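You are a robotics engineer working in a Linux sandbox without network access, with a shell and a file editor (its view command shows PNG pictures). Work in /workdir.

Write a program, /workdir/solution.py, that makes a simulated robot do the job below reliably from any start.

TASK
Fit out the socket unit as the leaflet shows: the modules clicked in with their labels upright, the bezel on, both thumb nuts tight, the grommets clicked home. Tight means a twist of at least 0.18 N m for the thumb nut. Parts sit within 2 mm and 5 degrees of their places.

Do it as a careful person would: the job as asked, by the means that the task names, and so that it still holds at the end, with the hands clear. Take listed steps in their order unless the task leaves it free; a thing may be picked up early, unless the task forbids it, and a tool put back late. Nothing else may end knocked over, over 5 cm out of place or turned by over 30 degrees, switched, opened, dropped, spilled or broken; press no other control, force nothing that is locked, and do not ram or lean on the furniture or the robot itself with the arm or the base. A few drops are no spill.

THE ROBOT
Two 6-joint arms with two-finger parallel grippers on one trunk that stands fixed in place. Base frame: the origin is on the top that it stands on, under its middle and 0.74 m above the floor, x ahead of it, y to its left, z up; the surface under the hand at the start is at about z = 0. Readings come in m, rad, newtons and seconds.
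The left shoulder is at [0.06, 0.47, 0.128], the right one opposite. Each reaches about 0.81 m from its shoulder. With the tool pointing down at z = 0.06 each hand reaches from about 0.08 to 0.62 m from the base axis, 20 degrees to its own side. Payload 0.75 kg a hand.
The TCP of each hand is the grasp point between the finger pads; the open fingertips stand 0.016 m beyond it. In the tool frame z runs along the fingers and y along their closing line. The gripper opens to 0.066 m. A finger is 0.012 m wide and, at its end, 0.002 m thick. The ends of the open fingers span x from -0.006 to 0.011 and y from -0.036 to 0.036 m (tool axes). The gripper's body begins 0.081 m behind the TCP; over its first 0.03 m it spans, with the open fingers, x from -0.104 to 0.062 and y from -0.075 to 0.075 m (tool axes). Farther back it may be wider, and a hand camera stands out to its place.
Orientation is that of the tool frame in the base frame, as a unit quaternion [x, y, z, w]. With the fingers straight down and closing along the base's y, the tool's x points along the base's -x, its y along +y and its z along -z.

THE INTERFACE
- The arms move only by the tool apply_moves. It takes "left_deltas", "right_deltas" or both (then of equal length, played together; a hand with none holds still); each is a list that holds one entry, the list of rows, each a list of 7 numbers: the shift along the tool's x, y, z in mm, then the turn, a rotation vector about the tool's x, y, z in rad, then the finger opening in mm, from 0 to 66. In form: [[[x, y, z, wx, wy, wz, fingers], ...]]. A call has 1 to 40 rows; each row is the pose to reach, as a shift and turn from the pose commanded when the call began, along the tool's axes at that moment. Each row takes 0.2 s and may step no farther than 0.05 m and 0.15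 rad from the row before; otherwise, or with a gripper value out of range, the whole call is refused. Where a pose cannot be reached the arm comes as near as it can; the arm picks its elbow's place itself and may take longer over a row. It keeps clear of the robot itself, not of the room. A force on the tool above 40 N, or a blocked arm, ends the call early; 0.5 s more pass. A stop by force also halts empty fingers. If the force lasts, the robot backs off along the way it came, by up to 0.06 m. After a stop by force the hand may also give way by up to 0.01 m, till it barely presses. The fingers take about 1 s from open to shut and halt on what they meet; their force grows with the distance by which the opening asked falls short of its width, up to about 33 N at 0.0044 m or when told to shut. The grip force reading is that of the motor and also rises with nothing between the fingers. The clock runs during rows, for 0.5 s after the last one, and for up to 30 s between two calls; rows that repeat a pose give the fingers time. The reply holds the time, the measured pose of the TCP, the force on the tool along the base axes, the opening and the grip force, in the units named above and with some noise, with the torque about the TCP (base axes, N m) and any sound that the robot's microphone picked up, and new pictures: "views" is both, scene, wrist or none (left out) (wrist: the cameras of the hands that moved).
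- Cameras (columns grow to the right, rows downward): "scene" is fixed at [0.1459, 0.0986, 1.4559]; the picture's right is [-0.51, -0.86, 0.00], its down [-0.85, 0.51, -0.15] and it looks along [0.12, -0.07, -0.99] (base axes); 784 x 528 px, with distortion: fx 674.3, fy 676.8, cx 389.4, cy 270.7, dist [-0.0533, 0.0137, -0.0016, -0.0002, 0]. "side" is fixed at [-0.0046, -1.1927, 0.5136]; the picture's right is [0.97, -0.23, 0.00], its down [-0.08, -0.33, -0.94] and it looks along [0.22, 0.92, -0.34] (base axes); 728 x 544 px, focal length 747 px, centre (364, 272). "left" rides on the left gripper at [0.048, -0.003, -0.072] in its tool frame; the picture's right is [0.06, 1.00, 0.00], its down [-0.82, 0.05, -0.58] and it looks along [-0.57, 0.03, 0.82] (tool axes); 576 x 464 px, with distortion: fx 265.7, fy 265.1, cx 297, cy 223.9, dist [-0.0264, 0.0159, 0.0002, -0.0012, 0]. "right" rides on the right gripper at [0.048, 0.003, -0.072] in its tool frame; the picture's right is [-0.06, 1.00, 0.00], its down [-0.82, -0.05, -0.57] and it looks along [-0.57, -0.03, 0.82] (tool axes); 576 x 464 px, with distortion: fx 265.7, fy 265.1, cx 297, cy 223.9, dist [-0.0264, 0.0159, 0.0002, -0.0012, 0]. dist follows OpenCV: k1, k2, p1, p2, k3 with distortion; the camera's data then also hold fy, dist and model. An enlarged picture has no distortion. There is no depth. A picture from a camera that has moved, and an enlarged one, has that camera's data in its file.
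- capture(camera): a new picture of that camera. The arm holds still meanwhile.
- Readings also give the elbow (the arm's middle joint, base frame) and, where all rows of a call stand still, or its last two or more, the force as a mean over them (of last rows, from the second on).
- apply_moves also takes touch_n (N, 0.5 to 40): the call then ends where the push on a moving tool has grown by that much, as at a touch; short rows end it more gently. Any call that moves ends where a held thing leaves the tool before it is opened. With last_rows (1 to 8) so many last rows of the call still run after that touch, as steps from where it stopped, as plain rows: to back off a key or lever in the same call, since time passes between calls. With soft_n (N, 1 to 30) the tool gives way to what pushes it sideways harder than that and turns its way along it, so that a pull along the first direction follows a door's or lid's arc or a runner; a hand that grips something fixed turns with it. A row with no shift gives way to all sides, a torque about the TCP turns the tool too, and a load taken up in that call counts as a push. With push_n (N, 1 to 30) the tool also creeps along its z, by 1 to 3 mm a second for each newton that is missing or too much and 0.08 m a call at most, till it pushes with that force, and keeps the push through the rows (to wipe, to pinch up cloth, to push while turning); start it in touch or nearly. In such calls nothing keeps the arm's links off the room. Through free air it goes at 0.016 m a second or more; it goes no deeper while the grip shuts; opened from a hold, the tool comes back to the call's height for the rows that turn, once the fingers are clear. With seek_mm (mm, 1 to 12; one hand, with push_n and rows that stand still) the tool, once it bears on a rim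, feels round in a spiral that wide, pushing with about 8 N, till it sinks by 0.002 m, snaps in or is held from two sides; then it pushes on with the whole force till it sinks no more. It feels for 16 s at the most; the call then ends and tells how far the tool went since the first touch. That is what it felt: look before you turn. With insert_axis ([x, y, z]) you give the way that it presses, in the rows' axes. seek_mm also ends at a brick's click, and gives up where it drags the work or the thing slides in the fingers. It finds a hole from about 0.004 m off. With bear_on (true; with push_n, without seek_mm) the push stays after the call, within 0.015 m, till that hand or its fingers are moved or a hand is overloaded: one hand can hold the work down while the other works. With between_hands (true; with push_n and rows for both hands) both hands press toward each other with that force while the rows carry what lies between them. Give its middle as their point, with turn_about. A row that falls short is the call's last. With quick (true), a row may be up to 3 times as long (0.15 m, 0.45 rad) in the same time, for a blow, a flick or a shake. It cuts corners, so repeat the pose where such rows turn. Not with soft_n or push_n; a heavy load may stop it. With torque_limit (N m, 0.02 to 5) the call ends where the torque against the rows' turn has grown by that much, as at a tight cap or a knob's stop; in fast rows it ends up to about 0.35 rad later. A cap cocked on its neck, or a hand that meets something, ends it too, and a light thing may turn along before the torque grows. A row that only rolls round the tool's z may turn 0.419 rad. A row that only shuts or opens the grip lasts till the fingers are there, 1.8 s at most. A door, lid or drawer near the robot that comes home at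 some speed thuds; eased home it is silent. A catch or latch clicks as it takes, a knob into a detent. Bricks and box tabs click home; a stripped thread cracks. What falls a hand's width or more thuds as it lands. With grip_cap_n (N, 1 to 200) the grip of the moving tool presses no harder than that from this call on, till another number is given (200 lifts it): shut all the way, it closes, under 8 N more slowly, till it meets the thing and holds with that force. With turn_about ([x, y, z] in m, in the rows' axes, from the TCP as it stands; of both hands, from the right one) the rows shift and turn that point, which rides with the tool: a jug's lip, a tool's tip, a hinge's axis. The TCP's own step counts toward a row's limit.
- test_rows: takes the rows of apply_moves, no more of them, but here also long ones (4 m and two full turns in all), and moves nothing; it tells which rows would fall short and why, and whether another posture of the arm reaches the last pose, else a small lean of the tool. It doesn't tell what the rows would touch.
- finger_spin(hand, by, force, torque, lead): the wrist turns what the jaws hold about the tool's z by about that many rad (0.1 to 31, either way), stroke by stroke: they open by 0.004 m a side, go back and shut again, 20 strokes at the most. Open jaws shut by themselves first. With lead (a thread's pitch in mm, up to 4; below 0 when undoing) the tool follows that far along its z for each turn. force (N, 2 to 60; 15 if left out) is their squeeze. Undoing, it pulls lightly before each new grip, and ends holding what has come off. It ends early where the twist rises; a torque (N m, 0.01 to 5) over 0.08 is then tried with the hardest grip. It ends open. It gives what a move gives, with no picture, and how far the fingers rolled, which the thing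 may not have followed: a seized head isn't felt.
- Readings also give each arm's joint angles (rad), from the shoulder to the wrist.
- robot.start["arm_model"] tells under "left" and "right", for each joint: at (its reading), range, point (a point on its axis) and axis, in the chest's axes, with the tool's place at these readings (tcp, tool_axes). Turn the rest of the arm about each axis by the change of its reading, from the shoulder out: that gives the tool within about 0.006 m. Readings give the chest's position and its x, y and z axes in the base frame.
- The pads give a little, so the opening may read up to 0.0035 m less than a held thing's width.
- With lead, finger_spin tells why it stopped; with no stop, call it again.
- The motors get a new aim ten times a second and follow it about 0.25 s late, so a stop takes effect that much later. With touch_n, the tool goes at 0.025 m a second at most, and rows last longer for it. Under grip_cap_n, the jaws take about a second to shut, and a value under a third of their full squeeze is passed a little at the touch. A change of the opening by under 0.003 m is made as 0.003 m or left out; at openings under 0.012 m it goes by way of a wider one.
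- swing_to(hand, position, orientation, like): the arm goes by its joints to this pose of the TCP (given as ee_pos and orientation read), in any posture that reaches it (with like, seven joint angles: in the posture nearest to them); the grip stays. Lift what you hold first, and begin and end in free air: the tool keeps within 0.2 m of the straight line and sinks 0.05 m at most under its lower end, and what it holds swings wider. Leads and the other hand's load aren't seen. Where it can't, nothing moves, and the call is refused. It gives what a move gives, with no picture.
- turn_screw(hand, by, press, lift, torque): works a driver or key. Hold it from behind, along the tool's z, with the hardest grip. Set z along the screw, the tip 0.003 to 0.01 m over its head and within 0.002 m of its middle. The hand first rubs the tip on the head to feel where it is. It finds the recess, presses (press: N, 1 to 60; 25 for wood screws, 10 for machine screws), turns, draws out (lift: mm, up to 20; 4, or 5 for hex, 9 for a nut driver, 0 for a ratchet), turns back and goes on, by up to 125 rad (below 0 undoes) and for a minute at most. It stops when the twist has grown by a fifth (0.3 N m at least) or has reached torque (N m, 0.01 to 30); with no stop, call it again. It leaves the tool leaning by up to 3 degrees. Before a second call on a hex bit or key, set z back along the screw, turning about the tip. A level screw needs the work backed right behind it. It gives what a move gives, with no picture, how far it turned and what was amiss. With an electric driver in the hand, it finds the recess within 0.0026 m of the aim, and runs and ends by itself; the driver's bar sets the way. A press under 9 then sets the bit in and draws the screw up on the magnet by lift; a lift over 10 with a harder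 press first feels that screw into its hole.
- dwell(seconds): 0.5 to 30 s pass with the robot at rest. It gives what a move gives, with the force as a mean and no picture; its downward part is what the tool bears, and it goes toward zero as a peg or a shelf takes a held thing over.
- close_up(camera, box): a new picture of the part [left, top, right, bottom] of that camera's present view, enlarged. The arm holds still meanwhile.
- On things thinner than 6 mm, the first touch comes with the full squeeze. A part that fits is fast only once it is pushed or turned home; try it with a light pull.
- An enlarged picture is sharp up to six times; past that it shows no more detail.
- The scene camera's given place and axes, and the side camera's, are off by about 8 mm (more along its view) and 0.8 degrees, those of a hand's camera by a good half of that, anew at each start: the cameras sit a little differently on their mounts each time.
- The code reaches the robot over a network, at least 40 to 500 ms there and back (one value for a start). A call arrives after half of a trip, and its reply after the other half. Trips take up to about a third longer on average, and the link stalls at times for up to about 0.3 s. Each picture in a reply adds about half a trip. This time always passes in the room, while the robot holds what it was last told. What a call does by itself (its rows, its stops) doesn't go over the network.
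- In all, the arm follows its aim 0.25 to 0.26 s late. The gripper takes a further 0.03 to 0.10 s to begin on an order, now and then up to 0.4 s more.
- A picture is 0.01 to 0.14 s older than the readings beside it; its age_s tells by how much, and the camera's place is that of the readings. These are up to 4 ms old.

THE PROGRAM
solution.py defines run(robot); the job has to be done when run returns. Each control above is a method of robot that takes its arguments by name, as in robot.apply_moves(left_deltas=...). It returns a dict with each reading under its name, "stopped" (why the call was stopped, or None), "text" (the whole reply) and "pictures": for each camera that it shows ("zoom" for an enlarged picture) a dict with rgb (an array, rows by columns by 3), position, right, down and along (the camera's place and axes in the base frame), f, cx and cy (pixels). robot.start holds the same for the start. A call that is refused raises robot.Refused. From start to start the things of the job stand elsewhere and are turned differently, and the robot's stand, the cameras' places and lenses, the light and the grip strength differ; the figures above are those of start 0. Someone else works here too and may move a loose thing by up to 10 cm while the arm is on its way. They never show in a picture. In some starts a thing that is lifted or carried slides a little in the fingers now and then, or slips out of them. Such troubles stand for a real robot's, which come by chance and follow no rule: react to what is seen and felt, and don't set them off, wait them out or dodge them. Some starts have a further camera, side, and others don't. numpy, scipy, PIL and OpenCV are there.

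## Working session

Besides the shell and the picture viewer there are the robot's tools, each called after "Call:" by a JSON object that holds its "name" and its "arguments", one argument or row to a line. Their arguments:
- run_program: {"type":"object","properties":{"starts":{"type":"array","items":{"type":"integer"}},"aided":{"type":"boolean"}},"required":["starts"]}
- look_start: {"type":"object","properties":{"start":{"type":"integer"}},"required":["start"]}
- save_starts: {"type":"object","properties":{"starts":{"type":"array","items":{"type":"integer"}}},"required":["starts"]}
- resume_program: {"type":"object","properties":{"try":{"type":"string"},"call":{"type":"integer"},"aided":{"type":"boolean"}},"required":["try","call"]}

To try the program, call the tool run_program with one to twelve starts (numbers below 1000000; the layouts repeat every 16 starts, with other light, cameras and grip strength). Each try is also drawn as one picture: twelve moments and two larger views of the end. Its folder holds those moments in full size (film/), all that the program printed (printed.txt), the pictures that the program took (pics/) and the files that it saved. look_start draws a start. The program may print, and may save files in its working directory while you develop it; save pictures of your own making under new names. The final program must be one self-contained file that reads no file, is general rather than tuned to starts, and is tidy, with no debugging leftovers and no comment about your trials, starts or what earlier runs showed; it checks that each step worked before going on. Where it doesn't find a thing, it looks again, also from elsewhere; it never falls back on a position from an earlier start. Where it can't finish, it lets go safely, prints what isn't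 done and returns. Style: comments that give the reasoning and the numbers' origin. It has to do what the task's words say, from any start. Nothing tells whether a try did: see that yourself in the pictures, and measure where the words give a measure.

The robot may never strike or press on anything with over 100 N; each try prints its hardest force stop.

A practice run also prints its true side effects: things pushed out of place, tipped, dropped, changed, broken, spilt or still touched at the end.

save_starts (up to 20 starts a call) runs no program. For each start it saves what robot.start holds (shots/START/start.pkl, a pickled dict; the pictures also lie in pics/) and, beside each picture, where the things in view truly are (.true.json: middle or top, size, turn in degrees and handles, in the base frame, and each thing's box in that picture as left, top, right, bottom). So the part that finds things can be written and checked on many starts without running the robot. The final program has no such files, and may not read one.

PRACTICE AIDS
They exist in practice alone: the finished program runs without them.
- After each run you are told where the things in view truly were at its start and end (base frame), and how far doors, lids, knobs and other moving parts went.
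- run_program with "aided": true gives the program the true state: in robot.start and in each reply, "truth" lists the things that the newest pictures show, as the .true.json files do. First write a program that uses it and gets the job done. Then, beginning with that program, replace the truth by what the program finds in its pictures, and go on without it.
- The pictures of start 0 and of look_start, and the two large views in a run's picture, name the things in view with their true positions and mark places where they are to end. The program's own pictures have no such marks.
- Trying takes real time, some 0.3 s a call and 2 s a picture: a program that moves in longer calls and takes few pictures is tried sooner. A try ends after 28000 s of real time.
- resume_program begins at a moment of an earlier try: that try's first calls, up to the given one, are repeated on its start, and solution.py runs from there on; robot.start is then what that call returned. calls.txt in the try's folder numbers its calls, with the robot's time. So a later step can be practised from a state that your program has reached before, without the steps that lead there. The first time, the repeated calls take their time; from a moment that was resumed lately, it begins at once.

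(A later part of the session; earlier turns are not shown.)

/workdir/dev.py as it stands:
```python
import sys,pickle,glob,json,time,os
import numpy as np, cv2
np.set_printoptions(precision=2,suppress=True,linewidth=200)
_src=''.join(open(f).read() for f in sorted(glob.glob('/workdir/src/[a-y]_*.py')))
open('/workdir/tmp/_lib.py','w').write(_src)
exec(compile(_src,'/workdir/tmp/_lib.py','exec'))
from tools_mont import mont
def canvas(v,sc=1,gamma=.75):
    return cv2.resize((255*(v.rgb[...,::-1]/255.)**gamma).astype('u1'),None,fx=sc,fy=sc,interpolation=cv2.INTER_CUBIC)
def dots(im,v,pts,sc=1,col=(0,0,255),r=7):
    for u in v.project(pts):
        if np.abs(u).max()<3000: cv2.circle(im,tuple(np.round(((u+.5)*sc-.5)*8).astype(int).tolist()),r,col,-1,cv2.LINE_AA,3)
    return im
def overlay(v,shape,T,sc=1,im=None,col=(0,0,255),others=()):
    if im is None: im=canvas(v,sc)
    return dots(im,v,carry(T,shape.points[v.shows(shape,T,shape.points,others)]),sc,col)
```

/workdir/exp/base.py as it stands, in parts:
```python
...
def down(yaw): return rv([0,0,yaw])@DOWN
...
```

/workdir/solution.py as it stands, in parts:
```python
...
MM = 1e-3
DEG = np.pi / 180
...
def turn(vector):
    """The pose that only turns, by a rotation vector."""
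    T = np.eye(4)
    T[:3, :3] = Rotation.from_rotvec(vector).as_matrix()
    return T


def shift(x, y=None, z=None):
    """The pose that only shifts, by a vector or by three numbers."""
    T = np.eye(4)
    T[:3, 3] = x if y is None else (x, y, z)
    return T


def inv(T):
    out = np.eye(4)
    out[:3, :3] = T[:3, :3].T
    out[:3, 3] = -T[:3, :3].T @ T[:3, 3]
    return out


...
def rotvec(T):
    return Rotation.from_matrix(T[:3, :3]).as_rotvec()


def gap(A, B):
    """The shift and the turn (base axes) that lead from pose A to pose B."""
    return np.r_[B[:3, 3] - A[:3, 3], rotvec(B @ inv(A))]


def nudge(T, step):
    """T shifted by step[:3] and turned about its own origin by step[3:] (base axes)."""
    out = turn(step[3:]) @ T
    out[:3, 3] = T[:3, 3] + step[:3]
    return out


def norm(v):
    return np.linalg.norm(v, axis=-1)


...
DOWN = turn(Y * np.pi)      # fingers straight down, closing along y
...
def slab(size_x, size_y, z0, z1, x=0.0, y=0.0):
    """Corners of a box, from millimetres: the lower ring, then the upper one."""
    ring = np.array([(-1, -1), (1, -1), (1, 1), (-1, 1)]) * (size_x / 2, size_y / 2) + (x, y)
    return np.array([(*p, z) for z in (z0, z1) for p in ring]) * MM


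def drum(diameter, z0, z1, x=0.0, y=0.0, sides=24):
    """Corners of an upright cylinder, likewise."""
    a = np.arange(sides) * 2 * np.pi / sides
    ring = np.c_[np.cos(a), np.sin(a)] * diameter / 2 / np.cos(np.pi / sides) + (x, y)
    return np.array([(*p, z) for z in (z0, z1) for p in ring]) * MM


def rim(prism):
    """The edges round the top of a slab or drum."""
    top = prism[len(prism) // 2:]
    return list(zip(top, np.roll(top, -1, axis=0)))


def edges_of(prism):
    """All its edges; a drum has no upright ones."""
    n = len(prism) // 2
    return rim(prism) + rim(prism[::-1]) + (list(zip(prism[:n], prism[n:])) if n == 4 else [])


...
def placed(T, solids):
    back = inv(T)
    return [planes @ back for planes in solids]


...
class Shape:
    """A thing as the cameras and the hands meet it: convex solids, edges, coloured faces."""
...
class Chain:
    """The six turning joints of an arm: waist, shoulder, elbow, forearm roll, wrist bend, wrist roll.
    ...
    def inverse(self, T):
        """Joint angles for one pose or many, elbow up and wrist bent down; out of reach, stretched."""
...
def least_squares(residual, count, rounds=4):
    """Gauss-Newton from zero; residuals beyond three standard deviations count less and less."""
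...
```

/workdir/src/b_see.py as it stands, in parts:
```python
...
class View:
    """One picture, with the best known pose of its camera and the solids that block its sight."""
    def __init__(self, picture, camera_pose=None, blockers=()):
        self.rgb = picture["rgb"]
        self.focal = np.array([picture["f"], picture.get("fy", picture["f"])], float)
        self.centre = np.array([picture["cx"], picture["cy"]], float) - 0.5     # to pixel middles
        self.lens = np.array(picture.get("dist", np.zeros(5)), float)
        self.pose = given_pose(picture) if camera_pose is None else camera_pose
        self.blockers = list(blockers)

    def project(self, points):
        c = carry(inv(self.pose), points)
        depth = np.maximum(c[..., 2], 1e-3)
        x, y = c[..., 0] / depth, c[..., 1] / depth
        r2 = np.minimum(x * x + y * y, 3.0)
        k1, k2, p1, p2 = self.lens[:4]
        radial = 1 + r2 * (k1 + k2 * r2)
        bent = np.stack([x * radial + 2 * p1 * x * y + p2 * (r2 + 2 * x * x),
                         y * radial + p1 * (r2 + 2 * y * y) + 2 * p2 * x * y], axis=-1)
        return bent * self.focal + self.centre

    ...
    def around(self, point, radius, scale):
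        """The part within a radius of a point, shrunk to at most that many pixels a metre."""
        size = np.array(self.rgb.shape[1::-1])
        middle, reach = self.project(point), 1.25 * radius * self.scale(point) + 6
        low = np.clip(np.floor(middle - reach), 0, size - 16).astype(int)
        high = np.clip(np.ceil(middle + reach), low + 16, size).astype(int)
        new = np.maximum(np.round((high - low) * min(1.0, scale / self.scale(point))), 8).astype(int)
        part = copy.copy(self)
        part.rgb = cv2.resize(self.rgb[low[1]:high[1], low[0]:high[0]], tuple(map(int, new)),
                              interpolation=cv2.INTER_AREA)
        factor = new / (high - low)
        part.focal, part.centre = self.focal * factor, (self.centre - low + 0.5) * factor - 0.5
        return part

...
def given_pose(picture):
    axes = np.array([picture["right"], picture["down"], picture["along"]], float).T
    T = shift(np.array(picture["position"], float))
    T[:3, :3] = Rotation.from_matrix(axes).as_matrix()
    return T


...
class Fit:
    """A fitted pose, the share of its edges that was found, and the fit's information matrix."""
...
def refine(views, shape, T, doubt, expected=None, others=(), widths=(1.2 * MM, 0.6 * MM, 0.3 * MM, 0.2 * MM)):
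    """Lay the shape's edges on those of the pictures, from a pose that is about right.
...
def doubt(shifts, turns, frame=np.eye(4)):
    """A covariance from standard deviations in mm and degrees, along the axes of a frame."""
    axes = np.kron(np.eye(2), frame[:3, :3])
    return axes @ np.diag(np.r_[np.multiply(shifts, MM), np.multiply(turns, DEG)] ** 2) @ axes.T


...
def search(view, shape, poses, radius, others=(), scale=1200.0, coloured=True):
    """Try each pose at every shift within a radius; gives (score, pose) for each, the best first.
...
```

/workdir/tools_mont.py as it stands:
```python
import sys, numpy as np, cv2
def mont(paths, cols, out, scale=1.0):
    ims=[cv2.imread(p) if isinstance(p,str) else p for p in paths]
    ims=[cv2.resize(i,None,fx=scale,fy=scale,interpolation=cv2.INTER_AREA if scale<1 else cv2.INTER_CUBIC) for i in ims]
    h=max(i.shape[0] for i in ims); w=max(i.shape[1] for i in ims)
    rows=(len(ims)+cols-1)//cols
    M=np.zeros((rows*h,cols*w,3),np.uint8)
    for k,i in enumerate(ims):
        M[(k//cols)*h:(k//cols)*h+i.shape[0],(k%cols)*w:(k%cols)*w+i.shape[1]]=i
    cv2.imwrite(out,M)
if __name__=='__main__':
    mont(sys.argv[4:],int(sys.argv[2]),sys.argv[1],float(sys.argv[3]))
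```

View /workdir/tmp/m1.png

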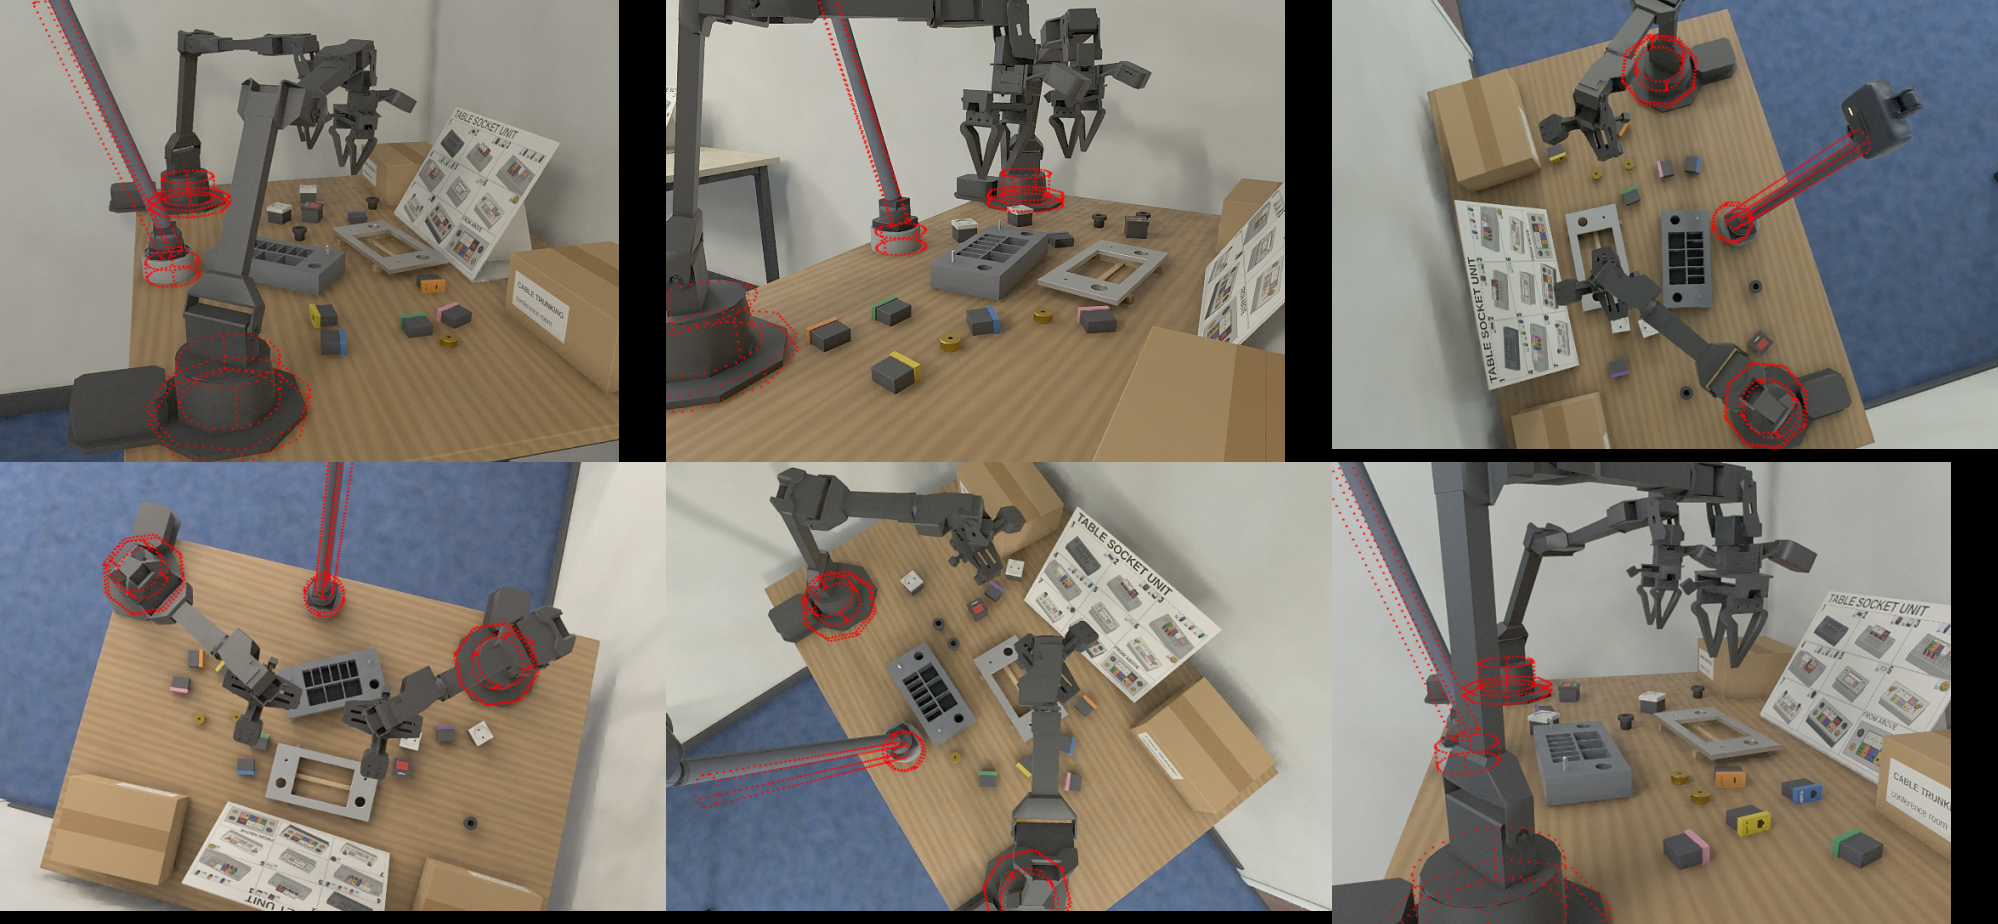

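```bash
cd /workdir && sed -i 's/^HALF = 0.5$//' src/b_see.py && python - <<'E'
import re
s=open('/workdir/src/b_see.py').read()
s=s.replace('''self.centre = np.array([picture["cx"], picture["cy"]], float)''','''self.centre = np.array([picture["cx"], picture["cy"]], float) - 0.5     # to pixel middles''')
s=s.replace('return bent * self.focal + self.centre - HALF','return bent * self.focal + self.centre')
s=s.replace('(self.centre - HALF - low + 0.5) * factor - 0.5 + HALF','(self.centre - low + 0.5) * factor - 0.5')
s=re.sub(r'\n{4,}','\n\n\n',s)
open('/workdir/src/b_see.py','w').write(s)
E
cat > src/d_arm.py <<'E'


# ---------------------------------------------------------------- moving an arm

# The hand cameras' poses in the tool frame, as the robot reckons them.
MOUNTS = {"left": shift(0.0475, -0.0029, -0.0716) @ turn([-0.4900, -0.4616, 1.4595]),
          "right": shift(0.0475, 0.0029, -0.0716) @ turn([-0.4685, -0.4981, 1.5747])}
TIP = 16 * MM               # the fingertips stand this far beyond the TCP


def finger_prisms(opening):
    """The two wedge-shaped fingers in the tool frame."""
    finger = np.vstack([slab(56, 24, -62, -44, 0, 15), slab(13, 3, 16, 16, 0, 1.5)[:4]]) + Y * opening / 2
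    return [finger, finger * (1, -1, 1)]


class Arm:
    """One arm: where its tool truly is, and moves that allow for its sag and friction.

    The true joint angles are the read ones plus offsets, which calibrate() finds. A joint comes to
    rest at aim + sag - band when it was moving up, and at aim + sag + band when it was moving down.
    """

    def __init__(self, robot, name):
        self.robot, self.name = robot, name
        self.chain = Chain(robot.start["arm_model"][name], robot.start["chest position"])
        self.offsets, self.mount = np.zeros(6), MOUNTS[name]
        self.sag = np.array([0.0, 14, 9, 0, -1.5, 0]) / 1000        # first guesses, rad; learn() goes on
        self.band = np.array([3.0, 10, 8, 1.5, 2, 3]) / 1000
        self.read(robot.start)
        self.aim = self.q - self.sag
        self.asked = 66.0
        self.load = None            # the thing in the fingers

    def read(self, reply):
        T = shift(np.array(reply[self.name + "_ee_pos"], float))
        T[:3, :3] = Rotation.from_quat(reply[self.name + "_orientation"]).as_matrix()
        self.q = self.chain.inverse(T)
        self.opening = reply[self.name + "_gripper_width"]
        self.force = np.array(reply[self.name + "_contact_force"], float)
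        self.reply = reply

    @property
    def pose(self):
        return self.chain.pose(self.q + self.offsets)

    def joints(self, T):
        return self.chain.inverse(T) - self.offsets

    def learn(self, sense):
        """After a move through free air, the joints that moved tell their sag and their friction."""
        miss = (self.q - (self.aim + self.sag - sense * self.band)) * np.abs(sense)
        self.sag += 0.4 * miss
        self.band = np.clip(self.band - 0.15 * miss * sense, 0.5e-3, 0.025)

    def send(self, aims, openings=None, **options):
        """One call whose rows command these joint angles."""
        back = inv(self.chain.pose(self.aim))
        openings = [self.asked] * len(aims) if openings is None else openings
        rows = []
        for aim, opening in zip(aims, openings):
            step = back @ self.chain.pose(aim)
            rows.append([float(v) for v in (*step[:3, 3] / MM, *rotvec(step), opening)])
        self.read(self.robot.apply_moves(**{self.name + "_deltas": [rows]}, **options))
        self.aim, self.asked = aims[-1], openings[-1]
        return self.reply

    def follow(self, goals, free=True, **options):
        """Lead the joints through these angles; each is aimed past its goal by its friction."""
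        last, aims, sense = self.q, [], np.zeros(6)
        for goal in goals:
            moves = np.abs(goal - last) > 0.7e-3
            sense = np.where(moves, np.sign(goal - last), sense)
            last = np.where(moves, goal, last)
            aims.append(goal - self.sag + sense * self.band)
        for first in range(0, len(aims), 24):
            if self.send(aims[first:first + 24], **options)["stopped"]:
                return False
        if free:
            self.learn(sense)
        return True

    def line(self, T, step=30 * MM, **options):
        """A straight move of the tool."""
        start = self.pose
        way = gap(start, T)
        count = int(np.ceil(max(norm(way[:3]) / step, norm(way[3:]) / (3.3 * step), 1)))
        return self.follow([self.joints(nudge(start, way * (k + 1) / count)) for k in range(count)], **options)

    def settle(self, T, within=0.6 * MM):
        """Correct until the fingertips are that close to their place; the joints step by 1.5 mrad."""
        for _ in range(6):
            if self.miss(T) < within:
                break
            self.follow([self.joints(T)])
        return self.miss(T)

    def miss(self, T):
        off = gap(self.pose @ shift(Z * TIP), T @ shift(Z * TIP))
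        return np.hypot(norm(off[:3]), 0.03 * norm(off[3:]))

    def swing(self, q):
        """A long move by the joints; it also makes the commanded pose known again after a stop."""
        sense = np.sign(q - self.q) * (np.abs(q - self.q) > 0.02)
        aim = q - self.sag + sense * self.band
        T = self.chain.pose(aim)
        self.read(self.robot.swing_to(hand=self.name, position=T[:3, 3].tolist(),
                                      orientation=Rotation.from_matrix(T[:3, :3]).as_quat().tolist(),
                                      like=np.insert(aim * self.chain.sense, 2, 0.0).tolist()))
        self.aim = aim
        return not self.reply["stopped"]

    def grip(self, opening, rows=1, **options):
        """Set the fingers' opening (m) with the arm at rest."""
        return self.send([self.aim] * rows, [float(np.clip(opening / MM, 0, 66))] * rows, **options)

    def view(self, picture):
        """A picture of this hand's camera, placed by the calibrated arm."""
        q = self.chain.inverse(given_pose(picture) @ inv(MOUNTS[self.name]))
        tool = self.chain.pose(q + self.offsets)
        view = View(picture, tool @ self.mount, placed(tool, map(planes_of, finger_prisms(self.opening))))
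        view.q, view.tool = q, tool
        return view

    def look(self):
        return self.view(self.robot.capture(camera=self.name)["pictures"][self.name])

    def look_closely(self, wide, points):
        """An enlarged picture of the part of the wide view that holds these points."""
        return self.view(enlarge(self.robot, self.name, wide, points))


def enlarge(robot, camera, wide, points):
    size = np.array(wide.rgb.shape[1::-1])
    uv = np.clip(wide.project(points), 0, size)
    low, high = uv.min(axis=0), uv.max(axis=0)
    half = size / 2 * np.clip(((high - low) / size).max(), 1 / 6, 1)
    middle = np.clip((low + high) / 2, half, size - half)
    box = [int(round(v)) for v in (*(middle - half), *(middle + half))]
    return robot.close_up(camera=camera, box=box)["pictures"]["zoom"]
E
cat > src/e_parts.py <<'E'


# ---------------------------------------------------------------- the parts (measured, mm)

HOUSING_TOP, CAP, MODULE = 45 * MM, 9 * MM, 39 * MM
BIG_BAYS = [(x, 23.5) for x in (-46, 0, 46)]
SMALL_BAYS = [(23 * (k - 2.5), -23.5) for k in range(6)]
STUDS = [(-100, -32), (100, -32)]
CABLE_HOLES = [(-100, 26), (100, 26)]


def housing_shape():
    """Its origin is the middle of its top; y points to the row of big bays."""
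    box = slab(250, 124, -45, 0)
    edges = edges_of(box)
    for place in CABLE_HOLES:
        edges += rim(drum(24.5, 0, -0.7, *place, sides=16))
    for place in BIG_BAYS + SMALL_BAYS:
        edges += rim(slab(42.5 if place in BIG_BAYS else 19.5, 41.5, 0, -0.7, *place))
    return Shape([slab(250, 124, -45, -2)], edges, step=5 * MM)


def module_shape(width, marks=()):
    """A cap on a narrower body; the origin is the middle of the face."""
    cap, body = slab(width, 44.8, -8.9, 0), slab(width - 3.3, 41.5, -38.8, -8.9)
    return Shape([cap, body], edges_of(cap) + edges_of(body)[4:] + list(marks))


def nut_shape():
    body, top = drum(28, -12.2, -1.5), drum(26.2, -1, 0)
    return Shape([np.vstack([body, top[24:]])], edges_of(body) + rim(top) + rim(drum(6.4, 0, 0, sides=10)))


def grommet_shape():
    flange, top, stem = drum(33.9, -8.2, -1.3), drum(32.2, -1, 0), drum(23.3, -27, -8.2)
    return Shape([np.vstack([flange, top[24:]]), stem],
                 edges_of(flange) + rim(top) + rim(drum(15.5, 0, 0, sides=12)) + rim(stem[::-1]))


def bezel_shape():
    rails = ([slab(260, 21, -8, 0, 0, side * 57.5) for side in (-1, 1)]
             + [slab(60.5, 136, -8, 0, side * 99.75, 0) for side in (-1, 1)])
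    edges = edges_of(slab(260, 136, -8, 0)) + edges_of(slab(139, 93.8, -8, 0))
    for hole, stud in zip(CABLE_HOLES, STUDS):
        edges += rim(drum(24.9, 0, 0, *hole, sides=16)) + rim(drum(7, 0, 0, *stud, sides=8))
    return Shape(rails, edges, step=5 * MM)


HOUSING, BEZEL, NUT, GROMMET = housing_shape(), bezel_shape(), nut_shape(), grommet_shape()
MAINS = module_shape(45.3, rim(drum(38, 0, 0)))
SWITCH = module_shape(45.3, rim(slab(29.5, 21.4, 0, 0, 0, -5.2)))
SMALL = module_shape(22.3)
E
cat > src/f_cal.py <<'E'


# ---------------------------------------------------------------- calibration

def reachable(arm, q):
    """Whether joint angles keep clear of the limits, of a stretched elbow and of a straight wrist."""
    low, high = arm.chain.limits.T
    return (((q > low + 0.06) & (q < high - 0.06)).all(axis=-1)
            & (q[..., 2] > 0.5) & (q[..., 2] < 2.75) & (q[..., 4] > 0.3) & (np.abs(q[..., 3]) < 2.0))


def viewpoints(arm, housing, count):
    """Postures from which the hand's camera sees the housing, as unlike one another as can be."""
    random = np.random.default_rng(0)
    poses = []
    for _ in range(1500):
        R = turn(np.r_[random.normal(0, 0.3, 2), 0]) @ turn(Z * random.uniform(-np.pi, np.pi)) @ DOWN
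        # The fingers hide the picture's lower part, so the housing is put above its middle.
        sight = np.array([0.048, 0, -0.072]) + np.array([-0.3, 0, 0.95]) * random.uniform(0.2, 0.32)
        poses.append(shift(housing[:3, 3] - R[:3, :3] @ sight) @ R)
    poses = np.array(poses)
    q = arm.joints(poses)
    hand = np.array([(0, 0, .016), (-.12, 0, -.1), (.06, 0, -.07), (0, .08, -.1), (0, -.08, -.1), (0, 0, -.22)])
    points = np.einsum("nij,kj->nki", poses[:, :3, :3], hand) + poses[:, None, :3, 3]
    good = (reachable(arm, q) & (points[..., 2].min(axis=1) > 0.13) & (points[..., 0].max(axis=1) < 0.5)
            & (norm(points[..., :2]).min(axis=1) > 0.09) & (np.abs(q[:, 3]) < 1.2))
    q = q[good]
    spaced = q * (2, 2, 2, 1.5, 1.5, 0.5)
    chosen = [int(norm(spaced - spaced.mean(axis=0)).argmin())]
    for _ in range(count - 1):
        chosen.append(int(norm(spaced[:, None] - spaced[chosen]).min(axis=1).argmax()))
    return sorted(q[chosen], key=lambda joints: joints[5])


def solve_calibration(arms, sightings, housing):
    """Joint offsets and camera mounts under which all sightings agree on one level housing."""
    weights = {arm: np.array([np.linalg.cholesky(np.linalg.inv(np.linalg.inv(fit.information)
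                                                               + doubt([0.3] * 3, [0.12] * 3))).T
                              for _, _, fit in sightings[arm]]) for arm in arms}
    # What the robot's description leads one to expect: a few degrees at the wrist, 5 mm at the mount.
    usual = np.array([.015, .01, .015, .04, .04, .04, .003, .003, .004, .006, .006, .006])

    def unpack(x):
        return nudge(housing, np.r_[x[:2], 0, 0, 0, x[2]]), x[3:].reshape(-1, 12)

    def residual(x):
        pose, errors = unpack(x)
        parts = [x[:3] / (0.02, 0.02, 0.03)]
        for arm, error in zip(arms, errors):
            q, seen, _ = zip(*sightings[arm])
            found = arm.chain.pose(np.array(q) + error[:6]) @ nudge(MOUNTS[arm.name], error[6:]) @ np.array(seen)
            turns = Rotation.from_matrix(found[:, :3, :3] @ pose[:3, :3].T).as_rotvec()
            off = np.c_[found[:, :3, 3] - pose[:3, 3], turns]
            parts += [np.einsum("nij,nj->ni", weights[arm], off).ravel(), error / usual]
        return np.concatenate(parts)

    x = least_squares(residual, 3 + 12 * len(arms))
    pose, errors = unpack(x)
    for arm, error in zip(arms, errors):
        arm.offsets, arm.mount = error[:6], nudge(MOUNTS[arm.name], error[6:])
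    return pose, np.sqrt(np.mean(residual(x) ** 2))


def sight_housing(view, housing, sure):
    """The housing in a hand's picture; before any calibration it may seem 50 mm and 6 degrees off."""
    turns, radius = ((-1.5, 0, 1.5), 0.025) if sure else (np.arange(-8, 9, 2), 0.06)
    found = search(view, HOUSING, [housing @ turn(Z * a * DEG) for a in turns], radius, scale=700)
    fits = [refine([view], HOUSING, T, doubt([10] * 3, [3] * 3),
                   widths=np.array([4, 3, 2, 1.2, 0.6, 0.3, 0.2]) * MM) for _, T in found[:1 if sure else 3]]
    return max(fits, key=lambda fit: fit.support, default=Fit(housing))
E
cat > exp/devkit.py <<'E'


# ================================================================ development only
import threading, os, sys, time, pickle
np.set_printoptions(precision=2, suppress=True, linewidth=200)
def watchdog(sec):
    def f():
        threading.Event().wait(sec); print('WATCHDOG', flush=True); os._exit(3)
    threading.Thread(target=f, daemon=True).start()
class Spy:
    """Logs every call."""
    def __init__(s, robot):
        s._r = robot; s.start = robot.start; s.Refused = robot.Refused; s.log = []; s.truth = {}; s.note(robot.start); s.t0=time.time(); s.spent={}
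    def note(s, r):
        for t in r.get('truth') or []: s.truth.setdefault(t['name'], []); 
        names = {t['name'] for t in r.get('truth') or []}
        s.latest = r.get('truth') or getattr(s, 'latest', [])
    def __getattr__(s, name):
        f = getattr(s._r, name)
        def call(**k):
            t = time.time(); r = f(**k); s.note(r); dt=time.time()-t
            a=s.spent.setdefault(name,[0,0.]); a[0]+=1; a[1]+=dt
            s.log.append((name, k, {a: b for a, b in r.items() if a not in ('pictures',)}, dt)); return r
        return call
def brief(r):
    keep=[l for l in r['text'].split('\n') if not re.match(r'(left|right)[_ ]|chest|t:',l)]
    return ' / '.join(keep)[:600]
E
cat > build.py <<'E'
import glob,sys
src=''.join(open(f).read() for f in sorted(glob.glob('/workdir/src/[a-y]_*.py')))
for f in sys.argv[1:]: src+=open(f).read()
compile(src,'solution.py','exec'); open('/workdir/solution.py','w').write(src); print(len(src.split('\n')),'lines')
E
cat > exp/e1.py <<'E'
def park(arm):
    s=1 if arm.name=='left' else -1
    if arm.pose[2,3]<.2:
        arm.line(shift(0,0,.2-arm.pose[2,3])@arm.pose)
    arm.swing(arm.joints(shift(.27,s*.46,.33)@DOWN))
def tiles(robot,scene):
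    out=[]; H,W=scene.rgb.shape[:2]
    for x in (.1,.3,.5):
        for y in (-.45,-.15,.15,.45):
            pts=np.array([(x+a*.12,y+b*.17,0.02) for a in(-1,1) for b in (-1,1)])
            out.append(enlarge(robot,'scene',scene,pts))
    return out
def run(robot):
    watchdog(500); robot=Spy(robot); t0=time.time(); D={}
    arms=[Arm(robot,n) for n in('right','left')]
    for a in arms: park(a)
    r=robot.capture(camera='scene'); D['scene']=r['pictures']['scene']; D['truth']=r['truth']; scene=View(D['scene'])
    D['tiles']=tiles(robot,scene)
    D['far']=[enlarge(robot,'scene',scene,np.array([(x,y+b*.3,z) for x in(.45,.85) for b in(-1,1) for z in (0,.15)])) for y in(-.4,0,.4)]
    t=[t for t in r['truth'] if 'housing' in t['name']][0]
    Ht=shift(*t['centre'][:2],.045)@turn(Z*t['yaw']*DEG)
    H=shift(.012,-.012,0)@Ht@turn(Z*DEG)
    S={}; D['cal']=[]
    for a in arms:
        S[a]=[]
        for q in viewpoints(a,H,8):
            a.swing(q); robot.dwell(seconds=.5); pic=robot.capture(camera=a.name)['pictures'][a.name]; v=a.view(pic); D['cal'].append((a.name,pic))
            f=sight_housing(v,H,len(S[a])>1)
            if f.support>.5:
                S[a].append((v.q,inv(v.pose)@f.pose,f)); H,rms=solve_calibration([b for b in arms if S.get(b)],S,H)
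            else: print('weak',a.name,f.support)
        park(a)
    print('rms',round(rms,2),'H err',gap(Ht,H)[[0,1,5]]*1000,'sup',np.round([min(s[2].support for s in S[a]) for a in arms],2))
    for a in arms: print(a.name,a.offsets*1000,gap(MOUNTS[a.name],a.mount)*1000)
    D['H']=H; D['arms']={a.name:(a.offsets,a.mount) for a in arms}
    pickle.dump(D,open('D.pkl','wb')); print('wall',round(time.time()-t0),{k:(v[0],round(v[1])) for k,v in robot.spent.items()})
E
python build.py exp/devkit.py exp/e1.py && cat > tmp/b4.py <<'E'
exec(open('dev.py').read())
class R: pass
for s in (0,5,14):
    r=R(); r.start=pickle.load(open(f'shots/{s}/start.pkl','rb'))
    t=[t for t in json.load(open(f'shots/{s}/pics/000_scene.true.json'))['things'] if 'housing' in t['name']][0]
    H=shift(*t['centre'][:2],.045)@turn(Z*t['yaw']*DEG)
    for n in('left','right'):
        a=Arm(r,n); t0=time.time(); V=viewpoints(a,H,8); print(s,n,len(V),np.ptp(V,axis=0),time.time()-t0, a.joints(shift(.27,.46*(1 if n=='left' else -1),.33)@DOWN))
E
timeout 100 python tmp/b4.py
```

```text
794 lines
0 left 8 [0.7  0.87 1.68 1.95 1.35 5.75] 0.1821749210357666 [-0.05 -0.43  1.65  0.    1.93 -0.05]
0 right 8 [1.5  1.51 2.06 2.09 1.64 5.9 ] 0.16078829765319824 [ 0.05 -0.43  1.65 -0.    1.93  0.05]
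5 left 8 [0.58 0.68 1.47 1.08 1.35 5.57] 0.1582503318786621 [-0.05 -0.43  1.65  0.    1.93 -0.05]
5 right 8 [1.87 1.81 1.91 1.64 1.16 5.89] 0.16402649879455566 [ 0.05 -0.43  1.65 -0.    1.93  0.05]
14 left 8 [1.43 1.37 2.09 1.97 1.45 5.9 ] 0.14912056922912598 [-0.05 -0.43  1.65  0.    1.93 -0.05]
14 right 8 [0.83 1.1  1.73 1.78 1.38 5.8 ] 0.1721513271331787 [ 0.05 -0.43  1.65 -0.    1.93  0.05]
```

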